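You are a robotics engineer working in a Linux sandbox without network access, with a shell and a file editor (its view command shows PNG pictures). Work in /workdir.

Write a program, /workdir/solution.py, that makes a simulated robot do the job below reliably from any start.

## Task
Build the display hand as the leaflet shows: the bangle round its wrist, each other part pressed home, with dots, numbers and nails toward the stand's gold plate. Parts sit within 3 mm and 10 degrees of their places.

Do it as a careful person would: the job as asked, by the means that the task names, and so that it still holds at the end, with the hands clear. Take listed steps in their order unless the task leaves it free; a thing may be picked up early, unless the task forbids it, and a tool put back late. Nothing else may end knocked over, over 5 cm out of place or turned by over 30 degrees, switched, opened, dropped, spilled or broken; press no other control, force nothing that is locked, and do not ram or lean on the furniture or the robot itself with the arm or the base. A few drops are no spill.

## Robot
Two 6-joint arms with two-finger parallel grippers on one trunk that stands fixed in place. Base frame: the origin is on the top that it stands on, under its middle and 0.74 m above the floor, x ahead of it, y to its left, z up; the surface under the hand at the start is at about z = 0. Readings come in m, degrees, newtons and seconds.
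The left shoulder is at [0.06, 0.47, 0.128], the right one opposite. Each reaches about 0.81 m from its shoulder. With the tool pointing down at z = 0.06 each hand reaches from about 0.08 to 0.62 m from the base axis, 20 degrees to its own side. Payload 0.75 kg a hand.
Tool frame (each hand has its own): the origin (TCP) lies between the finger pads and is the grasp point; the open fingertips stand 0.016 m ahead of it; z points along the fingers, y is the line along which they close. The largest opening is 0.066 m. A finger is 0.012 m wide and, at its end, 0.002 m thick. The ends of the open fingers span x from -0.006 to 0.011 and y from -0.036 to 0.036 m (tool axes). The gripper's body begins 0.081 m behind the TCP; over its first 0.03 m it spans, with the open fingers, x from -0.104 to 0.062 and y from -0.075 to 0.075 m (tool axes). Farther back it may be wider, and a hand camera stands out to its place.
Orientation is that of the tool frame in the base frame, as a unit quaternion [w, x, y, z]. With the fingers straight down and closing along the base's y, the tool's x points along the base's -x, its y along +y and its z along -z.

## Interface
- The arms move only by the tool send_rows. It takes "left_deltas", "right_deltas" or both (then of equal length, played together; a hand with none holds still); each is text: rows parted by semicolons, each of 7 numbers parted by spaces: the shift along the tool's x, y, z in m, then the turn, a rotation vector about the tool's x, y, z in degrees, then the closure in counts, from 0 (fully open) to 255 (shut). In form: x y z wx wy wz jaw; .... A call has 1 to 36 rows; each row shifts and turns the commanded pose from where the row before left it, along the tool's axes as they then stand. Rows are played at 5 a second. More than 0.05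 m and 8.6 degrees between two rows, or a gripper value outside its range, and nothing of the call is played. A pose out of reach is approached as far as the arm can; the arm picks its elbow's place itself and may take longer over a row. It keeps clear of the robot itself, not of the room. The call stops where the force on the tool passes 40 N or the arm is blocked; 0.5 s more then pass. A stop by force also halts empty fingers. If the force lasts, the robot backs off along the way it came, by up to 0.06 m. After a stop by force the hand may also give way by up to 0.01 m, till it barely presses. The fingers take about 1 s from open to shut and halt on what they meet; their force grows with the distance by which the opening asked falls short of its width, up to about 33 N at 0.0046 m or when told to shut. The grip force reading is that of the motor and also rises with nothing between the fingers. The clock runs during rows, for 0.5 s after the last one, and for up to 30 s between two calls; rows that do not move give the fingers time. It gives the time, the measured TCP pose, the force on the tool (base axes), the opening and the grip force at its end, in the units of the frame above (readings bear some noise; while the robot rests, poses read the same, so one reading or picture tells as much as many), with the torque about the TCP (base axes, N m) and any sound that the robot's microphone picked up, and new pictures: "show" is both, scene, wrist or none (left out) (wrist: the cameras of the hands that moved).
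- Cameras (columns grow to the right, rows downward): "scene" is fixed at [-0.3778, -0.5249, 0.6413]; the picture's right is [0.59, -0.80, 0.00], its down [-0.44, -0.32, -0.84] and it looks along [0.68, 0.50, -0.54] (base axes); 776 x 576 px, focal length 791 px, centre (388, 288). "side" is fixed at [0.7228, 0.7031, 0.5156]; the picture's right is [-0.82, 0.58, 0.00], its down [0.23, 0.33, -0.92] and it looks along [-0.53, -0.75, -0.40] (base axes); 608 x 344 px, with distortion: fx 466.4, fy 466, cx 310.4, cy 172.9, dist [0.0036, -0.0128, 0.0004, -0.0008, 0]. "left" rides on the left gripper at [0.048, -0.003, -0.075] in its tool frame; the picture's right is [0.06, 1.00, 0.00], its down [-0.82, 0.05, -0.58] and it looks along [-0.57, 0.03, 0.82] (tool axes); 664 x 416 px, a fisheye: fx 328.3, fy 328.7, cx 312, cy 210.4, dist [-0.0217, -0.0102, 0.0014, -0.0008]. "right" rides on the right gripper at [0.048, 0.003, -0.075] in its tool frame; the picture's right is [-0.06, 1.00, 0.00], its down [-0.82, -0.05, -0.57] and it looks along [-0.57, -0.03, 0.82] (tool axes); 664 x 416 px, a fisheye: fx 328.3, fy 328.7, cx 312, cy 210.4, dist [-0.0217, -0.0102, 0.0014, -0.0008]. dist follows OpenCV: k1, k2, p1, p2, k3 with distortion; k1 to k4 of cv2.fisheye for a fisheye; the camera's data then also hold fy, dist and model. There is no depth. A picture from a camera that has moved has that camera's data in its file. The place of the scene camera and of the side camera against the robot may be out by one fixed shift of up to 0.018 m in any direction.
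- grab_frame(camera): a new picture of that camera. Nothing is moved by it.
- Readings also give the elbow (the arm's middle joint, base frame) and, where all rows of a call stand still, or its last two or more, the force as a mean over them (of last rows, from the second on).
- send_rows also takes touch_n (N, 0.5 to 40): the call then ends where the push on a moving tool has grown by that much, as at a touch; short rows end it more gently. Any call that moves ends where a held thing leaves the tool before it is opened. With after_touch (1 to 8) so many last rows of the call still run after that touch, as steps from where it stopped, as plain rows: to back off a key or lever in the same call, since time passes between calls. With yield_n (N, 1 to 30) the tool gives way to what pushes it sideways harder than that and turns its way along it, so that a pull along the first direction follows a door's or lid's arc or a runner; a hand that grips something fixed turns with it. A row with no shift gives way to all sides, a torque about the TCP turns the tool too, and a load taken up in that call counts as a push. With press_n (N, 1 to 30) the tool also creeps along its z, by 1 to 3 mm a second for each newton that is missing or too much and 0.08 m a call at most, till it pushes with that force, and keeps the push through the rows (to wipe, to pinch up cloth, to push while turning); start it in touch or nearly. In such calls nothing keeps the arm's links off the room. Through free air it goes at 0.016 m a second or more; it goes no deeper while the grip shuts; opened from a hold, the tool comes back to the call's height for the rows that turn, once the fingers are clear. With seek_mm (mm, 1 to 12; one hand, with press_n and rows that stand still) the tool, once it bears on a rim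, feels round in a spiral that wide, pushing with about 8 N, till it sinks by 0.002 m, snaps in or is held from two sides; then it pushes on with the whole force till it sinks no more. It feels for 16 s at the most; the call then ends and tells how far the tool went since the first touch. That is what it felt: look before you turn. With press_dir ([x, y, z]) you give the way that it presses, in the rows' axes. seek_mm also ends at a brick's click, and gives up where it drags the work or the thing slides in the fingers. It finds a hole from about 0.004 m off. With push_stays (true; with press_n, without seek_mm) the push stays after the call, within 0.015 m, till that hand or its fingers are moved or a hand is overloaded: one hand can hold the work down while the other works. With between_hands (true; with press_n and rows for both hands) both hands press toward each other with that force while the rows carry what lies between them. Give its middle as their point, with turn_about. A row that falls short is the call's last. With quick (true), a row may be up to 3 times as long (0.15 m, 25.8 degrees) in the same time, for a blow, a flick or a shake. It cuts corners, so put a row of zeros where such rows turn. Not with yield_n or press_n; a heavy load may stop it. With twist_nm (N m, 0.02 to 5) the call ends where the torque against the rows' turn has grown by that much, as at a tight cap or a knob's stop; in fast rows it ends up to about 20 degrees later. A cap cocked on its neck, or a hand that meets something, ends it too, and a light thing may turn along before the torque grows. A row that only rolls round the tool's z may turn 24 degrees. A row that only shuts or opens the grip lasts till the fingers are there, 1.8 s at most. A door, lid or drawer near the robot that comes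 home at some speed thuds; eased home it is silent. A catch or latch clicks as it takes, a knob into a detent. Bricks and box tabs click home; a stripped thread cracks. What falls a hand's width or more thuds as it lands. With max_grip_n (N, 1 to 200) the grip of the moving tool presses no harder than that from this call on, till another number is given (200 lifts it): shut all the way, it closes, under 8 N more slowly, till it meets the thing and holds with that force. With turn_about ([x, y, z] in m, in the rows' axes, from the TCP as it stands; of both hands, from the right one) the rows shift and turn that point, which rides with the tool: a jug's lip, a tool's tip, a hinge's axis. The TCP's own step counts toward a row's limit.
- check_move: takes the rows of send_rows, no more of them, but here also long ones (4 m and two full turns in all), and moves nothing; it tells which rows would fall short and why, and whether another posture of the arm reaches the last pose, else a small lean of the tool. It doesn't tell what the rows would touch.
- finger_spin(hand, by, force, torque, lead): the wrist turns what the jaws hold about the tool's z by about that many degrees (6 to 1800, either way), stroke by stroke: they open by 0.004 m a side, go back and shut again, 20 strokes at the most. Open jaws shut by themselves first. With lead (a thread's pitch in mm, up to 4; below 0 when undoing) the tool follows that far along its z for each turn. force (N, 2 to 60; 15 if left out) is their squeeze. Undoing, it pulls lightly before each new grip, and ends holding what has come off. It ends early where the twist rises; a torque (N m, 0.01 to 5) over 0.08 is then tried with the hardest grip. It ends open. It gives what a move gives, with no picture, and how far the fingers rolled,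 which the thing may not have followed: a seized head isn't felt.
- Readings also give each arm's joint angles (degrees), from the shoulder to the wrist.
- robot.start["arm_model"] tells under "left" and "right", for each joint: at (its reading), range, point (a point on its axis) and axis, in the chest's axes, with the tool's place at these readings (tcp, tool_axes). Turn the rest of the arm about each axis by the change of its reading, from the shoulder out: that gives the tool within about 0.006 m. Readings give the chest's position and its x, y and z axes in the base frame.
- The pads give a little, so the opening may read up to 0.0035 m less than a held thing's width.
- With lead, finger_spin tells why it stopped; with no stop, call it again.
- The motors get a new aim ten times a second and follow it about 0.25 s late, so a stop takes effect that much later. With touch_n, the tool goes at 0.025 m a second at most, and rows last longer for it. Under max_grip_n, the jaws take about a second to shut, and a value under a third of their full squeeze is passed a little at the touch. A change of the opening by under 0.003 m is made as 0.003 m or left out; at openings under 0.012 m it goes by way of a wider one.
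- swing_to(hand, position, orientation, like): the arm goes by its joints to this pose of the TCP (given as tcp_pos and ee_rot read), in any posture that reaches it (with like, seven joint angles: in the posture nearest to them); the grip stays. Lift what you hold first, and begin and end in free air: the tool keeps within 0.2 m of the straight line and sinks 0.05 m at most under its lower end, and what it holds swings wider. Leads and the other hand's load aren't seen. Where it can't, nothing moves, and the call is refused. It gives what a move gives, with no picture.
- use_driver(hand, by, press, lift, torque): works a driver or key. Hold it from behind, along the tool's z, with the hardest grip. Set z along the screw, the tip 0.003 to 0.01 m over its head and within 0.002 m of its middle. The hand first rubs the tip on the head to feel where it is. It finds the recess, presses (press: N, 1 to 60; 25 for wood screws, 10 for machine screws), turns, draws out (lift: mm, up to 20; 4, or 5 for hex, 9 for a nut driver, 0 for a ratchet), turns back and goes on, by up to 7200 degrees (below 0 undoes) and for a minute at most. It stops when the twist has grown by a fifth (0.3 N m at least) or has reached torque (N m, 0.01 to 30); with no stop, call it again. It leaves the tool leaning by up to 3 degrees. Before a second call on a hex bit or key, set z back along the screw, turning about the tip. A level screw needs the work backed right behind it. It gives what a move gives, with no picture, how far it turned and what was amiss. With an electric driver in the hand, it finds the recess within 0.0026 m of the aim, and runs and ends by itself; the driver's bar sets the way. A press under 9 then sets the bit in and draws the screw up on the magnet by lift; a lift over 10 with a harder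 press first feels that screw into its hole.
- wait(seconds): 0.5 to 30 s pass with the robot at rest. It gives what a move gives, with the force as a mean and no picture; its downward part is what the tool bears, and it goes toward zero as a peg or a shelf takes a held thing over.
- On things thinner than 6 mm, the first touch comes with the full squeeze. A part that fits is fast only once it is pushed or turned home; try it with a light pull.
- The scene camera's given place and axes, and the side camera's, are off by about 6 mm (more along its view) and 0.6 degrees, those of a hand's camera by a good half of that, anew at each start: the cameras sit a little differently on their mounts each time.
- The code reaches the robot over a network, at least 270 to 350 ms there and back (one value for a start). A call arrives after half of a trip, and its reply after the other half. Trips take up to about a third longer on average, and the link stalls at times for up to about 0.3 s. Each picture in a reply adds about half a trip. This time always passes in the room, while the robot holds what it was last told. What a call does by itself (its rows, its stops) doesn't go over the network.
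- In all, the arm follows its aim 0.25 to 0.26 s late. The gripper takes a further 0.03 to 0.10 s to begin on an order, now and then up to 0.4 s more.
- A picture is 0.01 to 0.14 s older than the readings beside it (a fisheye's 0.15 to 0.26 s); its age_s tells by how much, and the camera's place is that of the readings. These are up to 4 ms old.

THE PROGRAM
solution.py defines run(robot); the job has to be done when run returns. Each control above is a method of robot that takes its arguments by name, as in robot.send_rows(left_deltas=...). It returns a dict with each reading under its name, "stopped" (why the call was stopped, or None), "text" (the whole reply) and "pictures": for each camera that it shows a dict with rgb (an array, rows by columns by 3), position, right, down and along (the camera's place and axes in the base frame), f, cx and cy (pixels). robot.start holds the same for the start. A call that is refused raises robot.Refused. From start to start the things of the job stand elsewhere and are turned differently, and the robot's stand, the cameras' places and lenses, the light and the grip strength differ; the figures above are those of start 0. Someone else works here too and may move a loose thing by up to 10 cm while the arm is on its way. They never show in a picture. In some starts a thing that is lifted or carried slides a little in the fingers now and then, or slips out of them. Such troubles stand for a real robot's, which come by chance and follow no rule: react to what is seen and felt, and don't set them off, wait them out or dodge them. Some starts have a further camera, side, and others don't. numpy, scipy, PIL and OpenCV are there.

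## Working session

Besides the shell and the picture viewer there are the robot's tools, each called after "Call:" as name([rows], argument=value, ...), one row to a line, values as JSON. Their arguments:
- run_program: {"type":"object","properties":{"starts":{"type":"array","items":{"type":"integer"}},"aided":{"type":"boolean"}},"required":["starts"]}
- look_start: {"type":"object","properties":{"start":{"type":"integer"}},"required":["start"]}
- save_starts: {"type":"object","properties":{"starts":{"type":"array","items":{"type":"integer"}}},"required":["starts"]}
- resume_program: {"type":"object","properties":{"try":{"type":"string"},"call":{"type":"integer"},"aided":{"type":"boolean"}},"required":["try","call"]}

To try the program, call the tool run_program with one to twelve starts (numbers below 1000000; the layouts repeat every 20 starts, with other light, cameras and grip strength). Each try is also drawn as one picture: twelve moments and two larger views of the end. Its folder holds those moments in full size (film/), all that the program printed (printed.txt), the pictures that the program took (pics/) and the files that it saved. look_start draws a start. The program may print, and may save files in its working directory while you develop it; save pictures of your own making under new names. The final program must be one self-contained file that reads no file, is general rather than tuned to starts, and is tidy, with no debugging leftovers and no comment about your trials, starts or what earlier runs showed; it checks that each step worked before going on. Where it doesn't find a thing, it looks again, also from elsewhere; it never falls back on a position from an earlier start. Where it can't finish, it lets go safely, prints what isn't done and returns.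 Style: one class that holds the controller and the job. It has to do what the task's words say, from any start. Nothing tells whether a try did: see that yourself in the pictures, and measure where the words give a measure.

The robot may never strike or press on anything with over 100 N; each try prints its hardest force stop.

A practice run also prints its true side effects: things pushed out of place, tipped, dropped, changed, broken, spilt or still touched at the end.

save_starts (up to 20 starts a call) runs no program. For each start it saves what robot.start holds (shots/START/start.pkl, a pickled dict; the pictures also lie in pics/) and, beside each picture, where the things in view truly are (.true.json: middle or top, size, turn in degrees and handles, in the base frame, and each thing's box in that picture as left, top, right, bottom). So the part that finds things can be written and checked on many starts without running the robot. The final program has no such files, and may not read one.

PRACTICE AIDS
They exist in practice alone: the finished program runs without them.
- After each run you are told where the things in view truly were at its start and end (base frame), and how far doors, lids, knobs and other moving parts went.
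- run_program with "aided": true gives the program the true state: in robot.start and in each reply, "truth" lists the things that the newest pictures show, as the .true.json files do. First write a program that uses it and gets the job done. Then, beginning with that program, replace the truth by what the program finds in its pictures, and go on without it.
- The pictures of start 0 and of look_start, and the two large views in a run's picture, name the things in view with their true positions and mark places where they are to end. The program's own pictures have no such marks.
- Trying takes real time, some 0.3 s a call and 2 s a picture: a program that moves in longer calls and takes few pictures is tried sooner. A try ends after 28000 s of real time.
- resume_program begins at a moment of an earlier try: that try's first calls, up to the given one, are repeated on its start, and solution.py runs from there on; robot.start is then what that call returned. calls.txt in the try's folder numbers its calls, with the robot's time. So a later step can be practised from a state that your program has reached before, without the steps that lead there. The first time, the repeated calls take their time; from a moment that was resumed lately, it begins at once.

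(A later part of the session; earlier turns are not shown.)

View /workdir/v/m0.png

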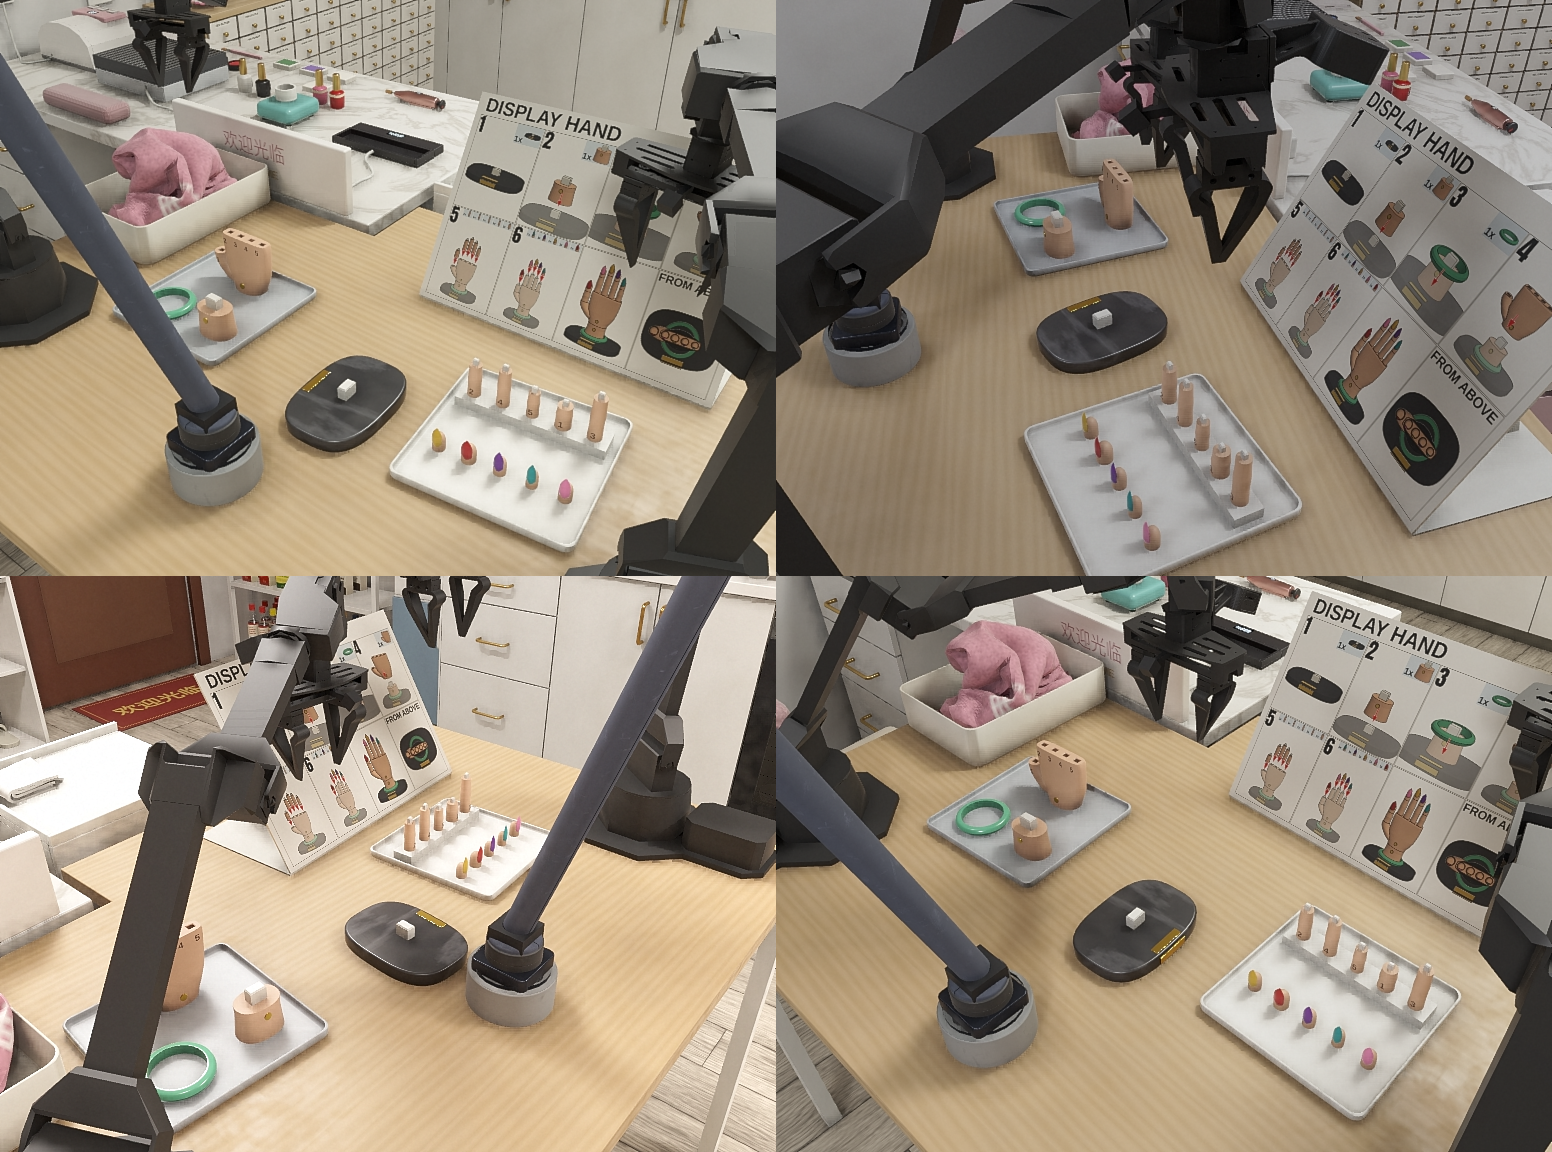

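View /workdir/v/m1.png

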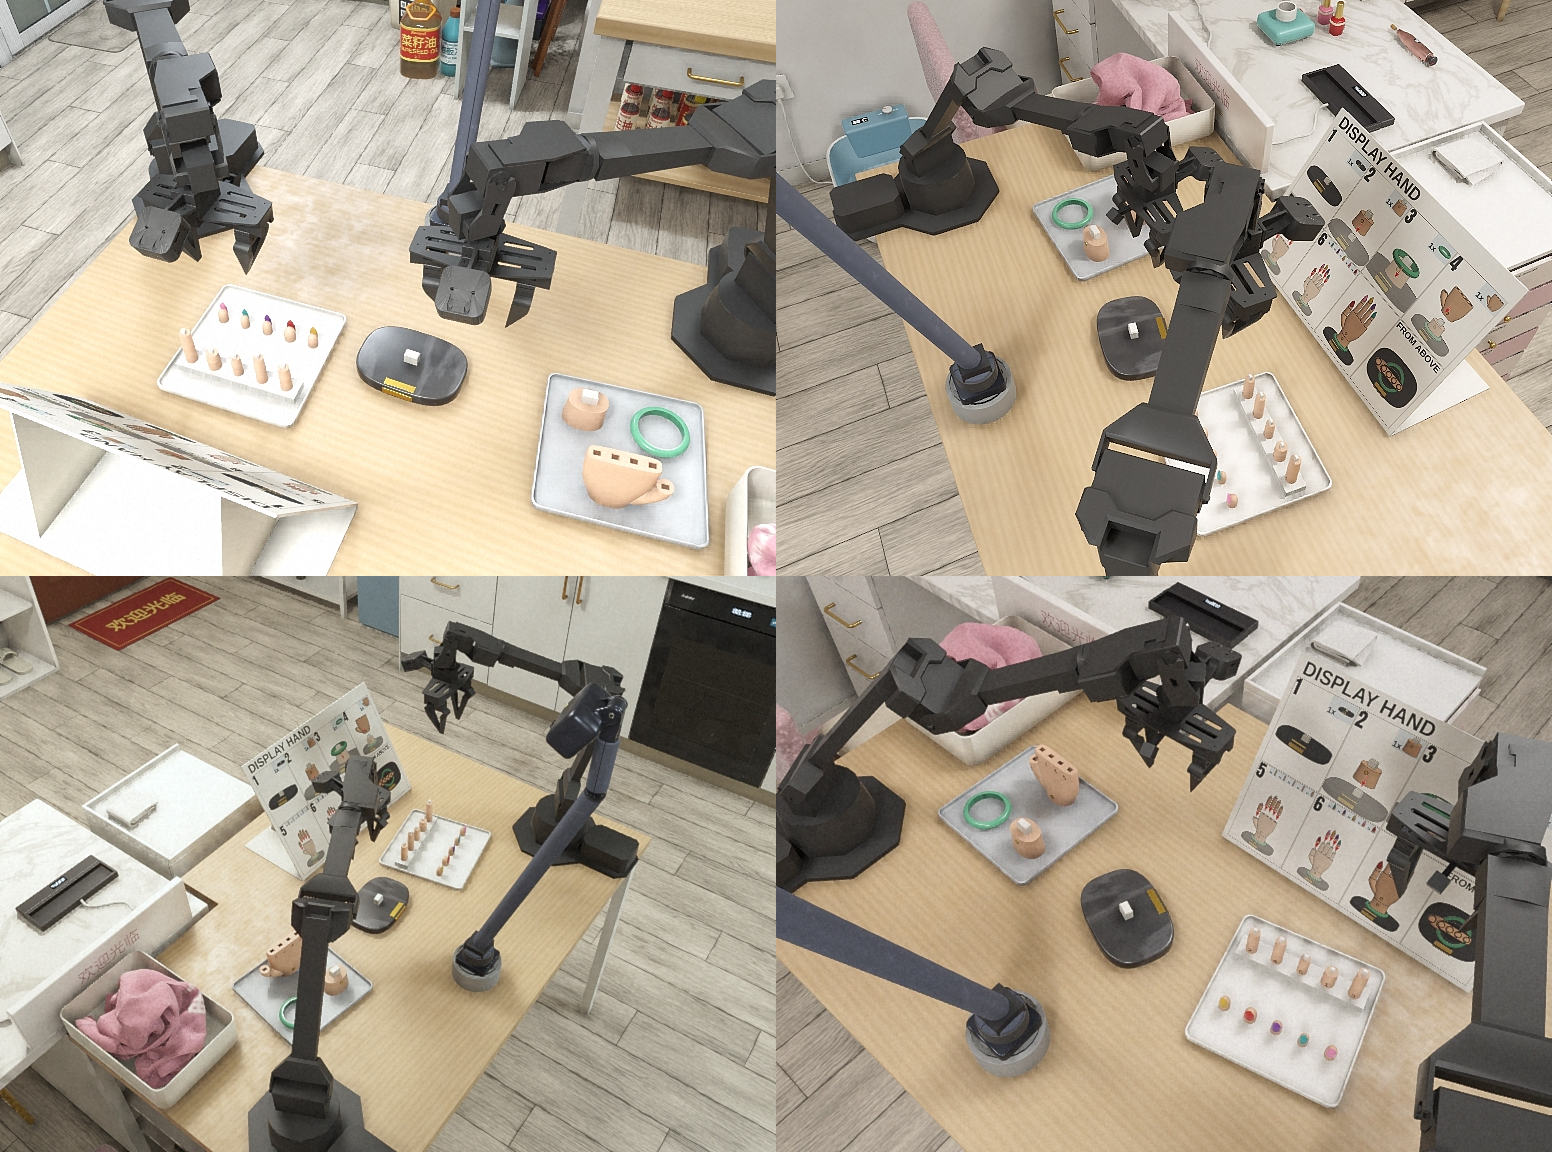

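```bash
cd /workdir && python3 -c "
import json,pickle,glob,numpy as np
for s in range(20):
    T={}
    for f in glob.glob(f'shots/{s}/pics/*.true.json'):
        for x in json.load(open(f))['things']: T[x['name']]=x
    st=pickle.load(open(f'shots/{s}/start.pkl','rb'))
    def g(n):
        x=T.get(n)
        return '   -  ' if x is None else '(%.3f %.3f %4d)'%(x['centre'][0],x['centre'][1],x.get('yaw',0))
    print(s,'stand',g('hand stand'),'palm',g('palm piece'),'wr',g('wrist piece'),'lit',g('little finger piece'),'leaf',g('display hand leaflet'),'L',np.round(st['left_tcp_pos'],2),'R',np.round(st['right_tcp_pos'],2),'side' in st['pictures'])
    f=sorted([n for n in T if 'finger piece' in n or 'thumb' in n],key=lambda n:-T[n]['centre'][1]); n=sorted([n for n in T if 'nail' in n],key=lambda n:-T[n]['centre'][1])
    print('     ',[a.split()[0] for a in f],[a.split()[0] for a in n], [k for k in T if not any(w in k for w in ['piece','nail','stand','bangle','leaflet','tray'])])
"
```

```text
0 stand (0.167 -0.047 -178) palm (0.285 0.240  -90) wr (0.180 0.188  -90) lit (0.266 -0.243  -84) leaf    -   L [0.4  0.47 0.24] R [ 0.29 -0.36  0.25] True
      ['index', 'ring', 'little', 'thumb', 'middle'] ['gold', 'red', 'purple', 'teal', 'pink'] ['pink staff t-shirt', 'shirt basket']
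1 stand (0.264 -0.015 -160) palm (0.331 0.256  -80) wr (0.236 0.187  -80) lit (0.328 -0.231  -77) leaf    -   L [0.35 0.05 0.21] R [ 0.31 -0.28  0.31] True
      ['index', 'ring', 'little', 'thumb', 'middle'] ['gold', 'red', 'purple', 'teal', 'pink'] []
2 stand (0.151 0.002   -5) palm (0.289 0.258  -96) wr (0.179 0.218  -96) lit (0.282 -0.238  -87) leaf (0.485 -0.222  -87) L [ 0.29 -0.    0.21] R [ 0.27 -0.23  0.32] True
      ['index', 'ring', 'little', 'thumb', 'middle'] ['gold', 'red', 'purple', 'teal', 'pink'] []
3 stand (0.206 -0.018    3) palm (0.321 0.251  -86) wr (0.220 0.193  -86) lit (0.324 -0.250  -91) leaf    -   L [0.35 0.04 0.21] R [ 0.4  -0.38  0.26] True
      ['index', 'ring', 'little', 'thumb', 'middle'] ['gold', 'red', 'purple', 'teal', 'pink'] []
4 stand (0.285 0.019   87) palm (0.389 0.324  -86) wr (0.288 0.264  -86) lit (0.385 -0.205  -90) leaf (0.594 -0.191  -92) L [0.34 0.11 0.21] R [ 0.36 -0.21  0.22] True
      ['index', 'ring', 'little', 'thumb', 'middle'] ['gold', 'red', 'purple', 'teal', 'pink'] []
5 stand (0.255 -0.001   79) palm (0.373 0.264  -86) wr (0.272 0.205  -86) lit (0.360 -0.254  -95) leaf    -   L [0.29 0.01 0.21] R [ 0.28 -0.21  0.32] True
      ['index', 'ring', 'little', 'thumb', 'middle'] ['gold', 'red', 'purple', 'teal', 'pink'] []
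6 stand (0.272 -0.025  -83) palm (0.324 0.235  -99) wr (0.212 0.200  -99) lit (0.320 -0.243  -79) leaf    -   L [0.29 0.01 0.21] R [ 0.3  -0.33  0.32] True
      ['index', 'ring', 'little', 'thumb', 'middle'] ['gold', 'red', 'purple', 'teal', 'pink'] []
7 stand (0.233 0.008   66) palm (0.339 0.259  -92) wr (0.232 0.212  -92) lit (0.319 -0.234  -77) leaf (0.539 -0.213  -90) L [0.35 0.03 0.21] R [ 0.34 -0.34  0.26] True
      ['index', 'ring', 'little', 'thumb', 'middle'] ['gold', 'red', 'purple', 'teal', 'pink'] []
8 stand (0.189 -0.050  -24) palm (0.331 0.198  -89) wr (0.227 0.144  -89) lit (0.308 -0.301  -85) leaf    -   L [0.39 0.47 0.2 ] R [ 0.27 -0.32  0.34] True
      ['index', 'ring', 'little', 'thumb', 'middle'] ['gold', 'red', 'purple', 'teal', 'pink'] ['pink staff t-shirt', 'shirt basket']
9 stand (0.288 0.046  130) palm (0.373 0.299 -100) wr (0.261 0.266 -100) lit (0.365 -0.192  -85) leaf (0.587 -0.081 -102) L [0.34 0.09 0.25] R [ 0.3  -0.19  0.27] True
      ['index', 'ring', 'little', 'thumb', 'middle'] ['gold', 'red', 'purple', 'teal', 'pink'] []
10 stand (0.299 -0.009   26) palm (0.338 0.248  -90) wr (0.233 0.196  -90) lit (0.319 -0.230  -84) leaf (0.539 -0.158  -93) L [0.29 0.   0.21] R [ 0.39 -0.38  0.27] True
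      ['index', 'ring', 'little', 'thumb', 'middle'] ['gold', 'red', 'purple', 'teal', 'pink'] []
11 stand (0.310 -0.058   62) palm (0.383 0.180 -107) wr (0.268 0.161 -107) lit (0.374 -0.288  -82) leaf    -   L [0.29 0.01 0.21] R [ 0.26 -0.33  0.34] True
      ['index', 'ring', 'little', 'thumb', 'middle'] ['gold', 'red', 'purple', 'teal', 'pink'] []
12 stand (0.263 0.051  -16) palm (0.336 0.307  -80) wr (0.242 0.237  -80) lit (0.326 -0.206  -85) leaf (0.525 -0.175  -92) L [0.34 0.07 0.21] R [ 0.35 -0.23  0.25] True
      ['index', 'ring', 'little', 'thumb', 'middle'] ['gold', 'red', 'purple', 'teal', 'pink'] []
13 stand (0.156 0.001   61) palm (0.284 0.252  -86) wr (0.182 0.194  -86) lit (0.279 -0.235  -83) leaf    -   L [0.4  0.47 0.29] R [ 0.33 -0.38  0.3 ] True
      ['index', 'ring', 'little', 'thumb', 'middle'] ['gold', 'red', 'purple', 'teal', 'pink'] ['pink staff t-shirt', 'shirt basket']
14 stand (0.209 -0.007 -168) palm (0.330 0.247  -95) wr (0.221 0.204  -95) lit (0.310 -0.255  -95) leaf (0.529 -0.212  -82) L [ 0.29 -0.01  0.22] R [ 0.35 -0.4   0.3 ] True
      ['index', 'ring', 'little', 'thumb', 'middle'] ['gold', 'red', 'purple', 'teal', 'pink'] []
15 stand (0.250 -0.054  156) palm (0.384 0.184  -95) wr (0.276 0.141  -95) lit (0.386 -0.280  -84) leaf    -   L [0.29 0.   0.21] R [ 0.3  -0.29  0.33] True
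      ['index', 'ring', 'little', 'thumb', 'middle'] ['gold', 'red', 'purple', 'teal', 'pink'] []
16 stand (0.299 -0.035 -180) palm (0.337 0.249  -79) wr (0.245 0.178  -79) lit (0.325 -0.240  -90) leaf (0.541 -0.074  -85) L [0.35 0.05 0.21] R [ 0.28 -0.22  0.3 ] True
      ['index', 'ring', 'little', 'thumb', 'middle'] ['gold', 'red', 'purple', 'teal', 'pink'] []
17 stand (0.315 -0.038 -129) palm (0.386 0.219  -90) wr (0.280 0.169  -90) lit (0.372 -0.295  -89) leaf    -   L [0.4  0.47 0.26] R [ 0.39 -0.36  0.27] True
      ['index', 'ring', 'little', 'thumb', 'middle'] ['gold', 'red', 'purple', 'teal', 'pink'] ['pink staff t-shirt', 'shirt basket']
18 stand (0.224 -0.014  172) palm (0.323 0.265  -78) wr (0.230 0.193  -78) lit (0.328 -0.255  -87) leaf (0.538 -0.114  -88) L [0.35 0.03 0.21] R [ 0.27 -0.23  0.33] True
      ['index', 'ring', 'little', 'thumb', 'middle'] ['gold', 'red', 'purple', 'teal', 'pink'] []
19 stand (0.238 0.015 -145) palm (0.326 0.255  -98) wr (0.215 0.218  -98) lit (0.312 -0.251  -89) leaf (0.490 -0.225  -92) L [0.35 0.03 0.21] R [ 0.32 -0.27  0.32] True
      ['index', 'ring', 'little', 'thumb', 'middle'] ['gold', 'red', 'purple', 'teal', 'pink'] []
```

Call:
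look_start(start=3)

```text
time: 0.0
left_tcp_pos: [0.3496, 0.0417, 0.2138]
left_ee_rot: [-0.004, 0.003, 1.0, 0.007]
left_wrist_force: [0.7, -0.7, 0.4]
left_torque: [-0.01, -0.02, 0.01]
left_width: 0.0659
left_finger_force: 0.0
left_joint angles: [55.9, 38.6, 0.0, 34.3, 0.0, 108.1, 55.6]
left_elbow: [0.191, 0.276, 0.3249]
right_tcp_pos: [0.3996, -0.3824, 0.2599]
right_ee_rot: [-0.008, 0.0, 1.0, -0.003]
right_wrist_force: [-0.5, 0.1, -0.3]
right_torque: [-0.01, 0.02, -0.03]
right_width: 0.0659
right_finger_force: 0.1
right_joint angles: [14.5, -0.7, 0.0, 84.8, -0.1, 96.9, 14.4]
right_elbow: [0.1139, -0.4558, 0.4293]
chest position: [-0.0001, 0.0002, 0.1279]
chest axes: [[1.0, 0.0, 0.0], [0.0, 1.0, 0.0], [0.0, 0.0, 1.0]]
pictures: runs/002_start3/pics/000_scene.png, runs/002_start3/pics/000_right.png, runs/002_start3/pics/000_left.png, runs/002_start3/pics/000_side.png
```

View /workdir/runs/002_start3/pics/000_scene.png

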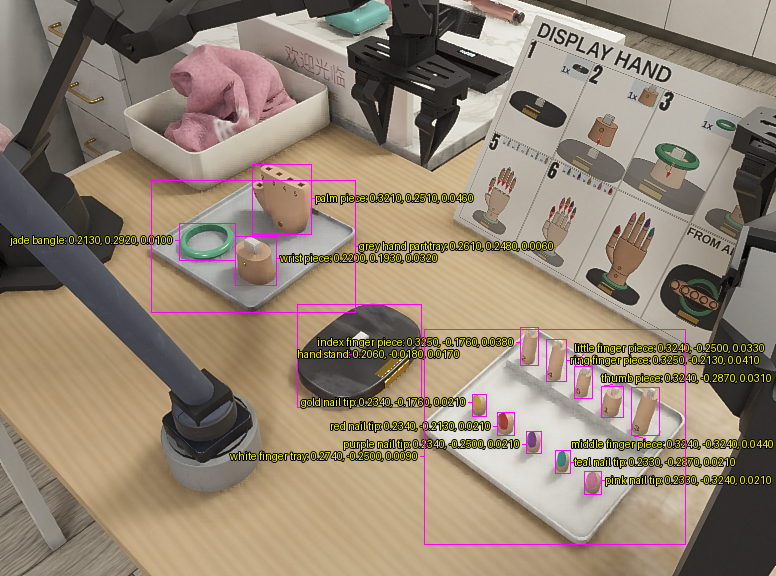

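```bash
cd /workdir && python3 -c "
import cv2,numpy as np
ims=[cv2.imread(f'shots/{s}/pics/000_{c}.png') for s in (1,3,9) for c in ('left','right')]
cv2.imwrite('v/w.png',np.vstack([np.hstack(ims[i:i+2]) for i in (0,2,4)]))
a=cv2.imread('shots/1/pics/000_scene.png')[80:540,450:776]
b=cv2.imread('shots/3/pics/000_scene.png')[0:380,440:776]
a=cv2.resize(a,None,fx=2.5,fy=2.5,interpolation=cv2.INTER_CUBIC); b=cv2.resize(b,None,fx=2.5,fy=2.5,interpolation=cv2.INTER_CUBIC)
H=max(a.shape[0],b.shape[0]); f=lambda x:np.pad(x,((0,H-x.shape[0]),(0,0),(0,0)))
cv2.imwrite('v/l.png',np.hstack([f(a),f(b)]))
"
```

```text
(no output)
```

View /workdir/v/w.png

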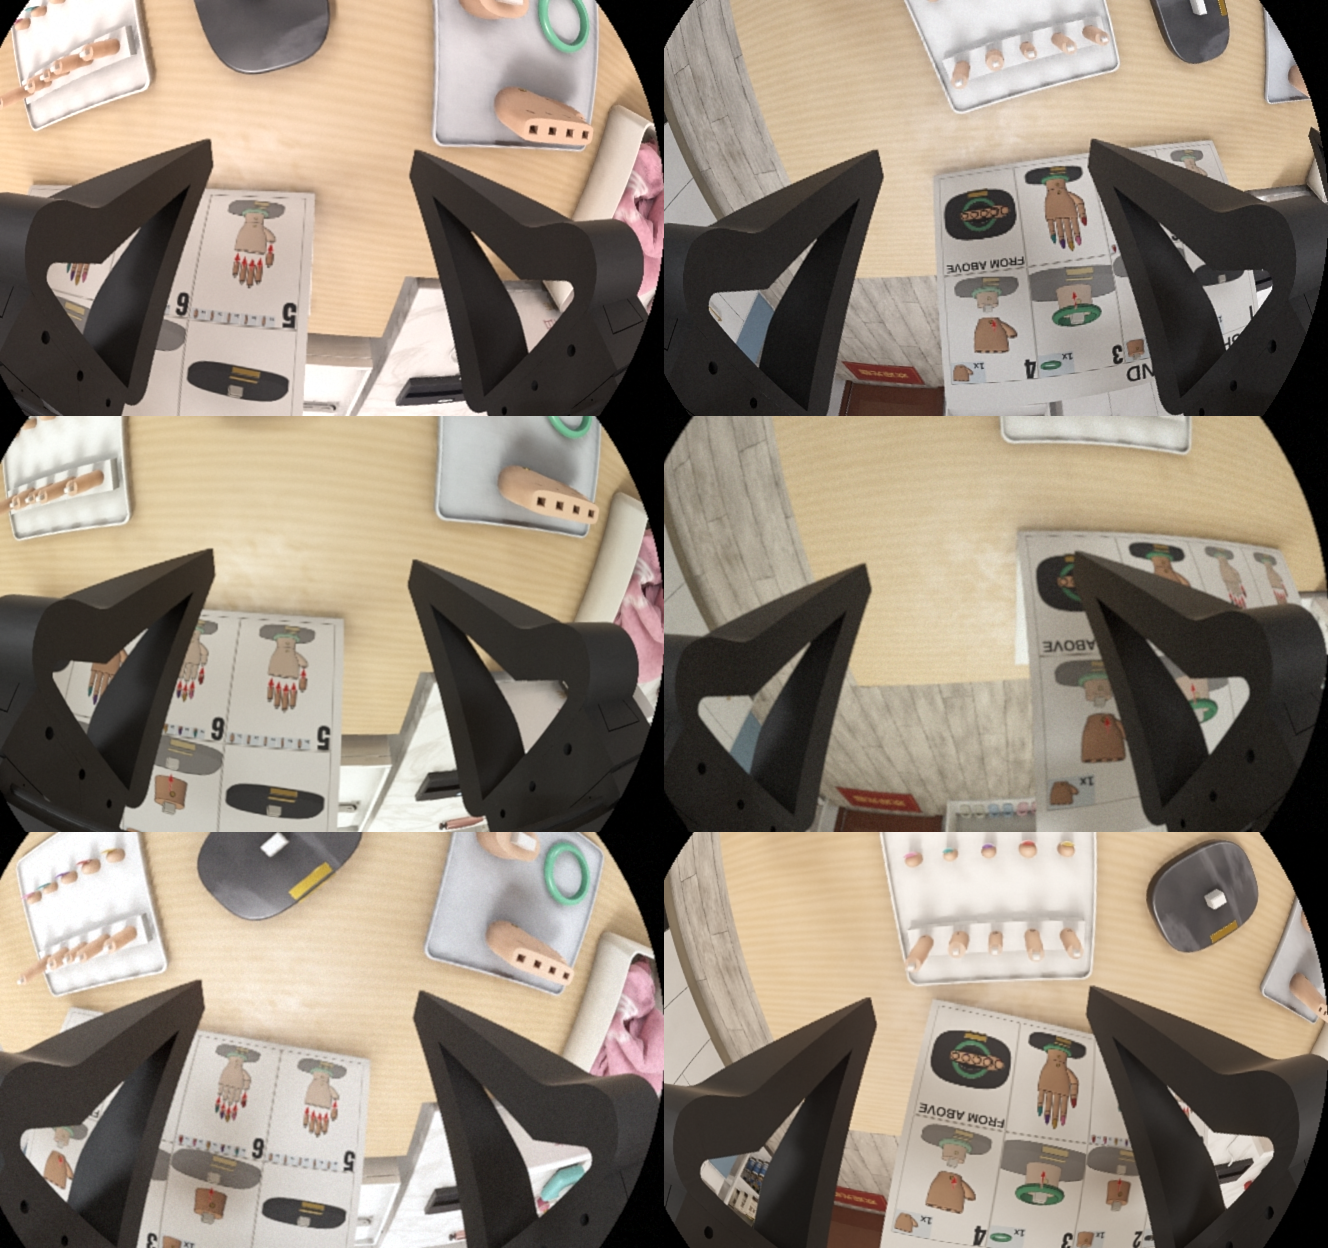

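View /workdir/v/l.png

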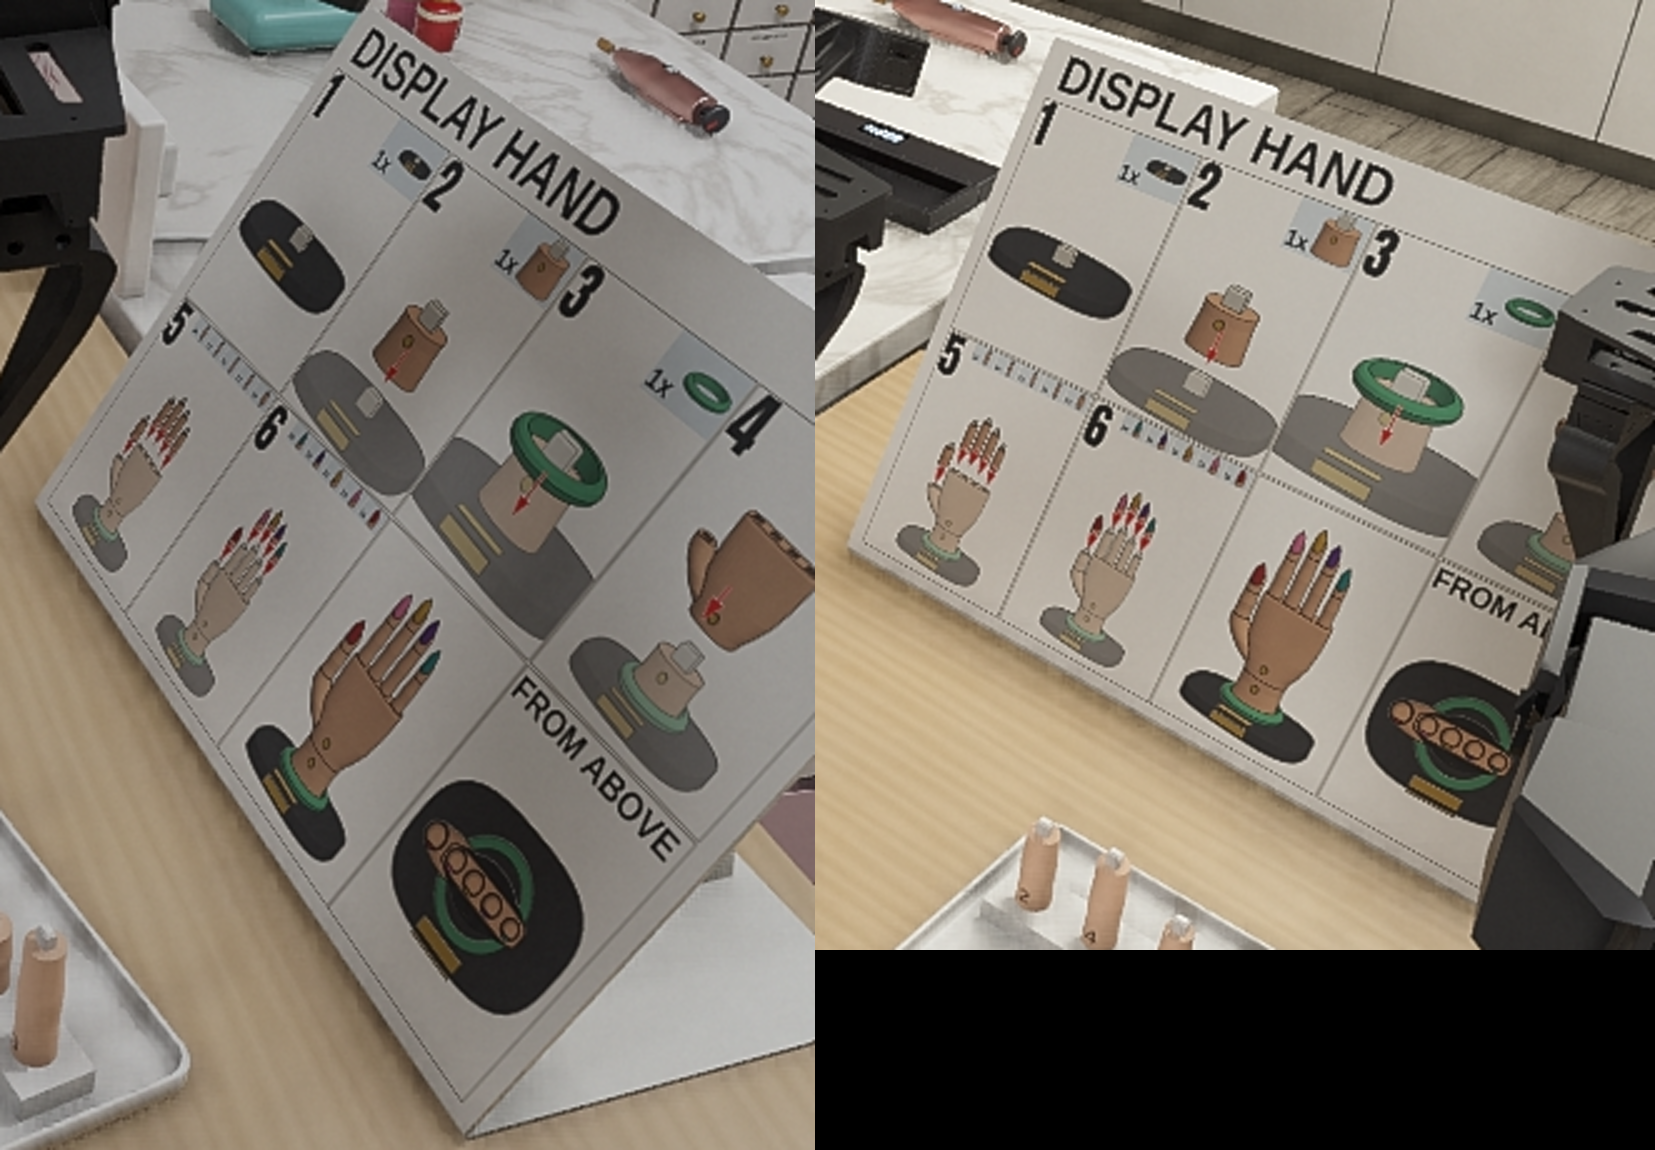

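```bash
cd /workdir && cat > solution.py <<'EOF'
import numpy as np, pickle, time, os
from scipy.spatial.transform import Rotation as Rot
def pose(r,h):
    q=r[h+'_ee_rot']; return np.array(r[h+'_tcp_pos']),Rot.from_quat([q[1],q[2],q[3],q[0]]).as_matrix()
def run(robot):
    print(os.getcwd(), os.listdir('.'), os.path.exists('/workdir/shots'))
    print([a for a in dir(robot) if not a.startswith('_')])
    r=robot.start
    def rows(h,rs,**k):
        t=time.time()
        r=robot.send_rows(**{h+'_deltas':';'.join(' '.join('%.5f'%v for v in x[:6])+' %d'%x[6] for x in rs)},**k)
        print(np.round(np.sum(rs,0)[:6],4),len(rs),'->',r['time'],r[h+'_tcp_pos'],r[h+'_ee_rot'],r[h+'_wrist_force'],r[h+'_joint angles'],r[h+'_width'],r['stopped'],round(time.time()-t,2))
        return r
    h='right'
    print(r['right_tcp_pos'])
    for i in range(2): r=rows(h,[[0,0,0,0,0,0,0]])
    print(r['text']); print({k:type(v) for k,v in r.items()})
    r=rows(h,[[0.03,0,0.02,0,0,0,0]]*3)
    for i in range(2): r=rows(h,[[0,0,0,0,0,0,0]])
    for ax in range(3):
        for sg in (1,-1):
            for i in range(8):
                d=[0]*7; d[ax]=sg*0.001
                r=rows(h,[d])
    for j in (100,150,200,230,255,0):
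        r=rows(h,[[0,0,0,0,0,0,j]],show='wrist')
    print(r['text'])
    print(robot.grab_frame(camera='right').keys())
    print(robot.check_move(right_deltas='0.0 0.5 0 0 0 0 0'))
EOF
```

```text
(no output)
```

Call:
run_program(starts=[3], aided=true)

```text
start 3: the program ran to its end; ended at 67 s after 61 calls; force stops 0; side effects: none; picture: runs/003_start3/film.png
truly, at the start (base frame, m): hand stand middle [0.206, -0.018, 0.017], turned 3.0 degrees; jade bangle middle [0.213, 0.292, 0.01], turned -86.0 degrees; wrist piece middle [0.22, 0.193, 0.032], turned -86.0 degrees; palm piece middle [0.321, 0.251, 0.046], turned -86.0 degrees; thumb piece middle [0.324, -0.287, 0.031], turned -91.0 degrees; index finger piece middle [0.325, -0.176, 0.038], turned -91.0 degrees; middle finger piece middle [0.324, -0.324, 0.044], turned -91.0 degrees; ring finger piece middle [0.325, -0.213, 0.041], turned -91.0 degrees; little finger piece middle [0.324, -0.25, 0.033], turned -91.0 degrees; red nail tip middle [0.234, -0.213, 0.021], turned -91.0 degrees; pink nail tip middle [0.233, -0.324, 0.021], turned -91.0 degrees; gold nail tip middle [0.234, -0.176, 0.021], turned -91.0 degrees; purple nail tip middle [0.234, -0.25, 0.021], turned -91.0 degrees; teal nail tip middle [0.233, -0.287, 0.021], turned -91.0 degrees; white finger tray middle [0.274, -0.25, 0.009], turned -91.0 degrees; grey hand part tray middle [0.261, 0.248, 0.006], turned -86.0 degrees
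truly, at the end (base frame, m): hand stand middle [0.206, -0.018, 0.017], turned 3.0 degrees; jade bangle middle [0.213, 0.292, 0.01], turned -86.0 degrees; wrist piece middle [0.22, 0.193, 0.032], turned -86.0 degrees; palm piece middle [0.321, 0.251, 0.046], turned -86.0 degrees; thumb piece middle [0.324, -0.287, 0.031], turned -91.0 degrees; index finger piece middle [0.325, -0.176, 0.038], turned -91.0 degrees; middle finger piece middle [0.324, -0.324, 0.044], turned -91.0 degrees; ring finger piece middle [0.325, -0.213, 0.041], turned -91.0 degrees; little finger piece middle [0.324, -0.25, 0.033], turned -91.0 degrees; red nail tip middle [0.234, -0.213, 0.021], turned -91.0 degrees; pink nail tip middle [0.233, -0.324, 0.021], turned -91.0 degrees; gold nail tip middle [0.234, -0.176, 0.021], turned -91.0 degrees; purple nail tip middle [0.234, -0.25, 0.021], turned -91.0 degrees; teal nail tip middle [0.233, -0.287, 0.021], turned -91.0 degrees; white finger tray middle [0.274, -0.25, 0.009], turned -91.0 degrees; grey hand part tray middle [0.261, 0.248, 0.006], turned -86.0 degrees
w 1: the arm would meet the other arm; short by 0.139 m and 0.0 degrees; no clear posture reaches the last pose from here)', 'truth': [{'name': 'hand stand', 'centre': [0.206, -0.018, 0.017], 'size': [0.157, 0.114, 0.034], 'yaw': 3.0, 'tilt': 0, 'foot_top_z': [0.0, 0.034]}, {'name': 'jade bangle', 'centre': [0.213, 0.292, 0.01], 'size': [0.076, 0.076, 0.012], 'yaw': -86.0, 'tilt': 0, 'foot_top_z': [0.004, 0.016]}, {'name': 'wrist piece', 'centre': [0.22, 0.193, 0.032], 'size': [0.055, 0.041, 0.056], 'yaw': -86.0, 'tilt': 0, 'foot_top_z': [0.004, 0.06]}, {'name': 'palm piece', 'centre': [0.321, 0.251, 0.046], 'size': [0.108, 0.037, 0.084], 'yaw': -86.0, 'tilt': 0, 'foot_top_z':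 [0.004, 0.088]}, {'name': 'thumb piece', 'centre': [0.324, -0.287, 0.031], 'size': [0.02, 0.02, 0.049], 'yaw': -91.0, 'tilt': 0, 'foot_top_z': [0.006, 0.055]}, {'name': 'index finger piece', 'centre': [0.325, -0.176, 0.038], 'size': [0.017, 0.017, 0.063], 'yaw': -91.0, 'tilt': 0, 'foot_top_z': [0.006, 0.069]}, {'name': 'middle finger piece', 'centre': [0.324, -0.324, 0.044], 'size': [0.018, 0.018, 0.076], 'yaw': -91.0, 'tilt': 0, 'foot_top_z': [0.006, 0.082]}, {'name': 'ring finger piece', 'centre': [0.325, -0.213, 0.041], 'size': [0.016, 0.016, 0.069], 'yaw': -91.0, 'tilt': 0, 'foot_top_z': [0.006, 0.075]}, {'name': 'little finger piece', 'centre': [0.324, -0.25, 0.033], 'size': [0.015, 0.015, 0.053], 'yaw': -91.0, 'tilt': 0, 'foot_top_z': [0.006, 0.059]}, {'name': 'red nail tip', 'centre': [0.234, -0.213, 0.021], 'size': [0.017, 0.019, 0.034], 'yaw': -91.0, 'tilt': 0, 'foot_top_z': [0.004, 0.038]}, {'name': 'pink nail tip', 'centre': [0.233, -0.324, 0.021], 'size': [0.015, 0.016, 0.034], 'yaw': -91.0, 'tilt': 0, 'foot_top_z': [0.004, 0.038]}, {'name': 'gold nail tip', 'centre': [0.234, -0.176, 0.021], 'size': [0.016, 0.017, 0.034], 'yaw': -91.0, 'tilt': 0, 'foot_top_z': [0.004, 0.038]}, {'name': 'purple nail tip', 'centre': [0.234, -0.25, 0.021], 'size': [0.015, 0.016, 0.034], 'yaw': -91.0, 'tilt': 0, 'foot_top_z': [0.004, 0.038]}, {'name': 'teal nail tip', 'centre': [0.233, -0.287, 0.021], 'size': [0.013, 0.015, 0.034], 'yaw': -91.0, 'tilt': 0, 'foot_top_z': [0.004, 0.038]}, {'name': 'white finger tray', 'centre': [0.274, -0.25, 0.009], 'size': [0.21, 0.21, 0.017], 'yaw': -91.0, 'tilt': 0, 'foot_top_z': [0.0, 0.017]}, {'name': 'grey hand part tray', 'centre': [0.261, 0.248, 0.006], 'size': [0.21, 0.21, 0.012], 'yaw': -86.0, 'tilt': 0, 'foot_top_z': [0.0, 0.012]}], 'pictures':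 {}}
```

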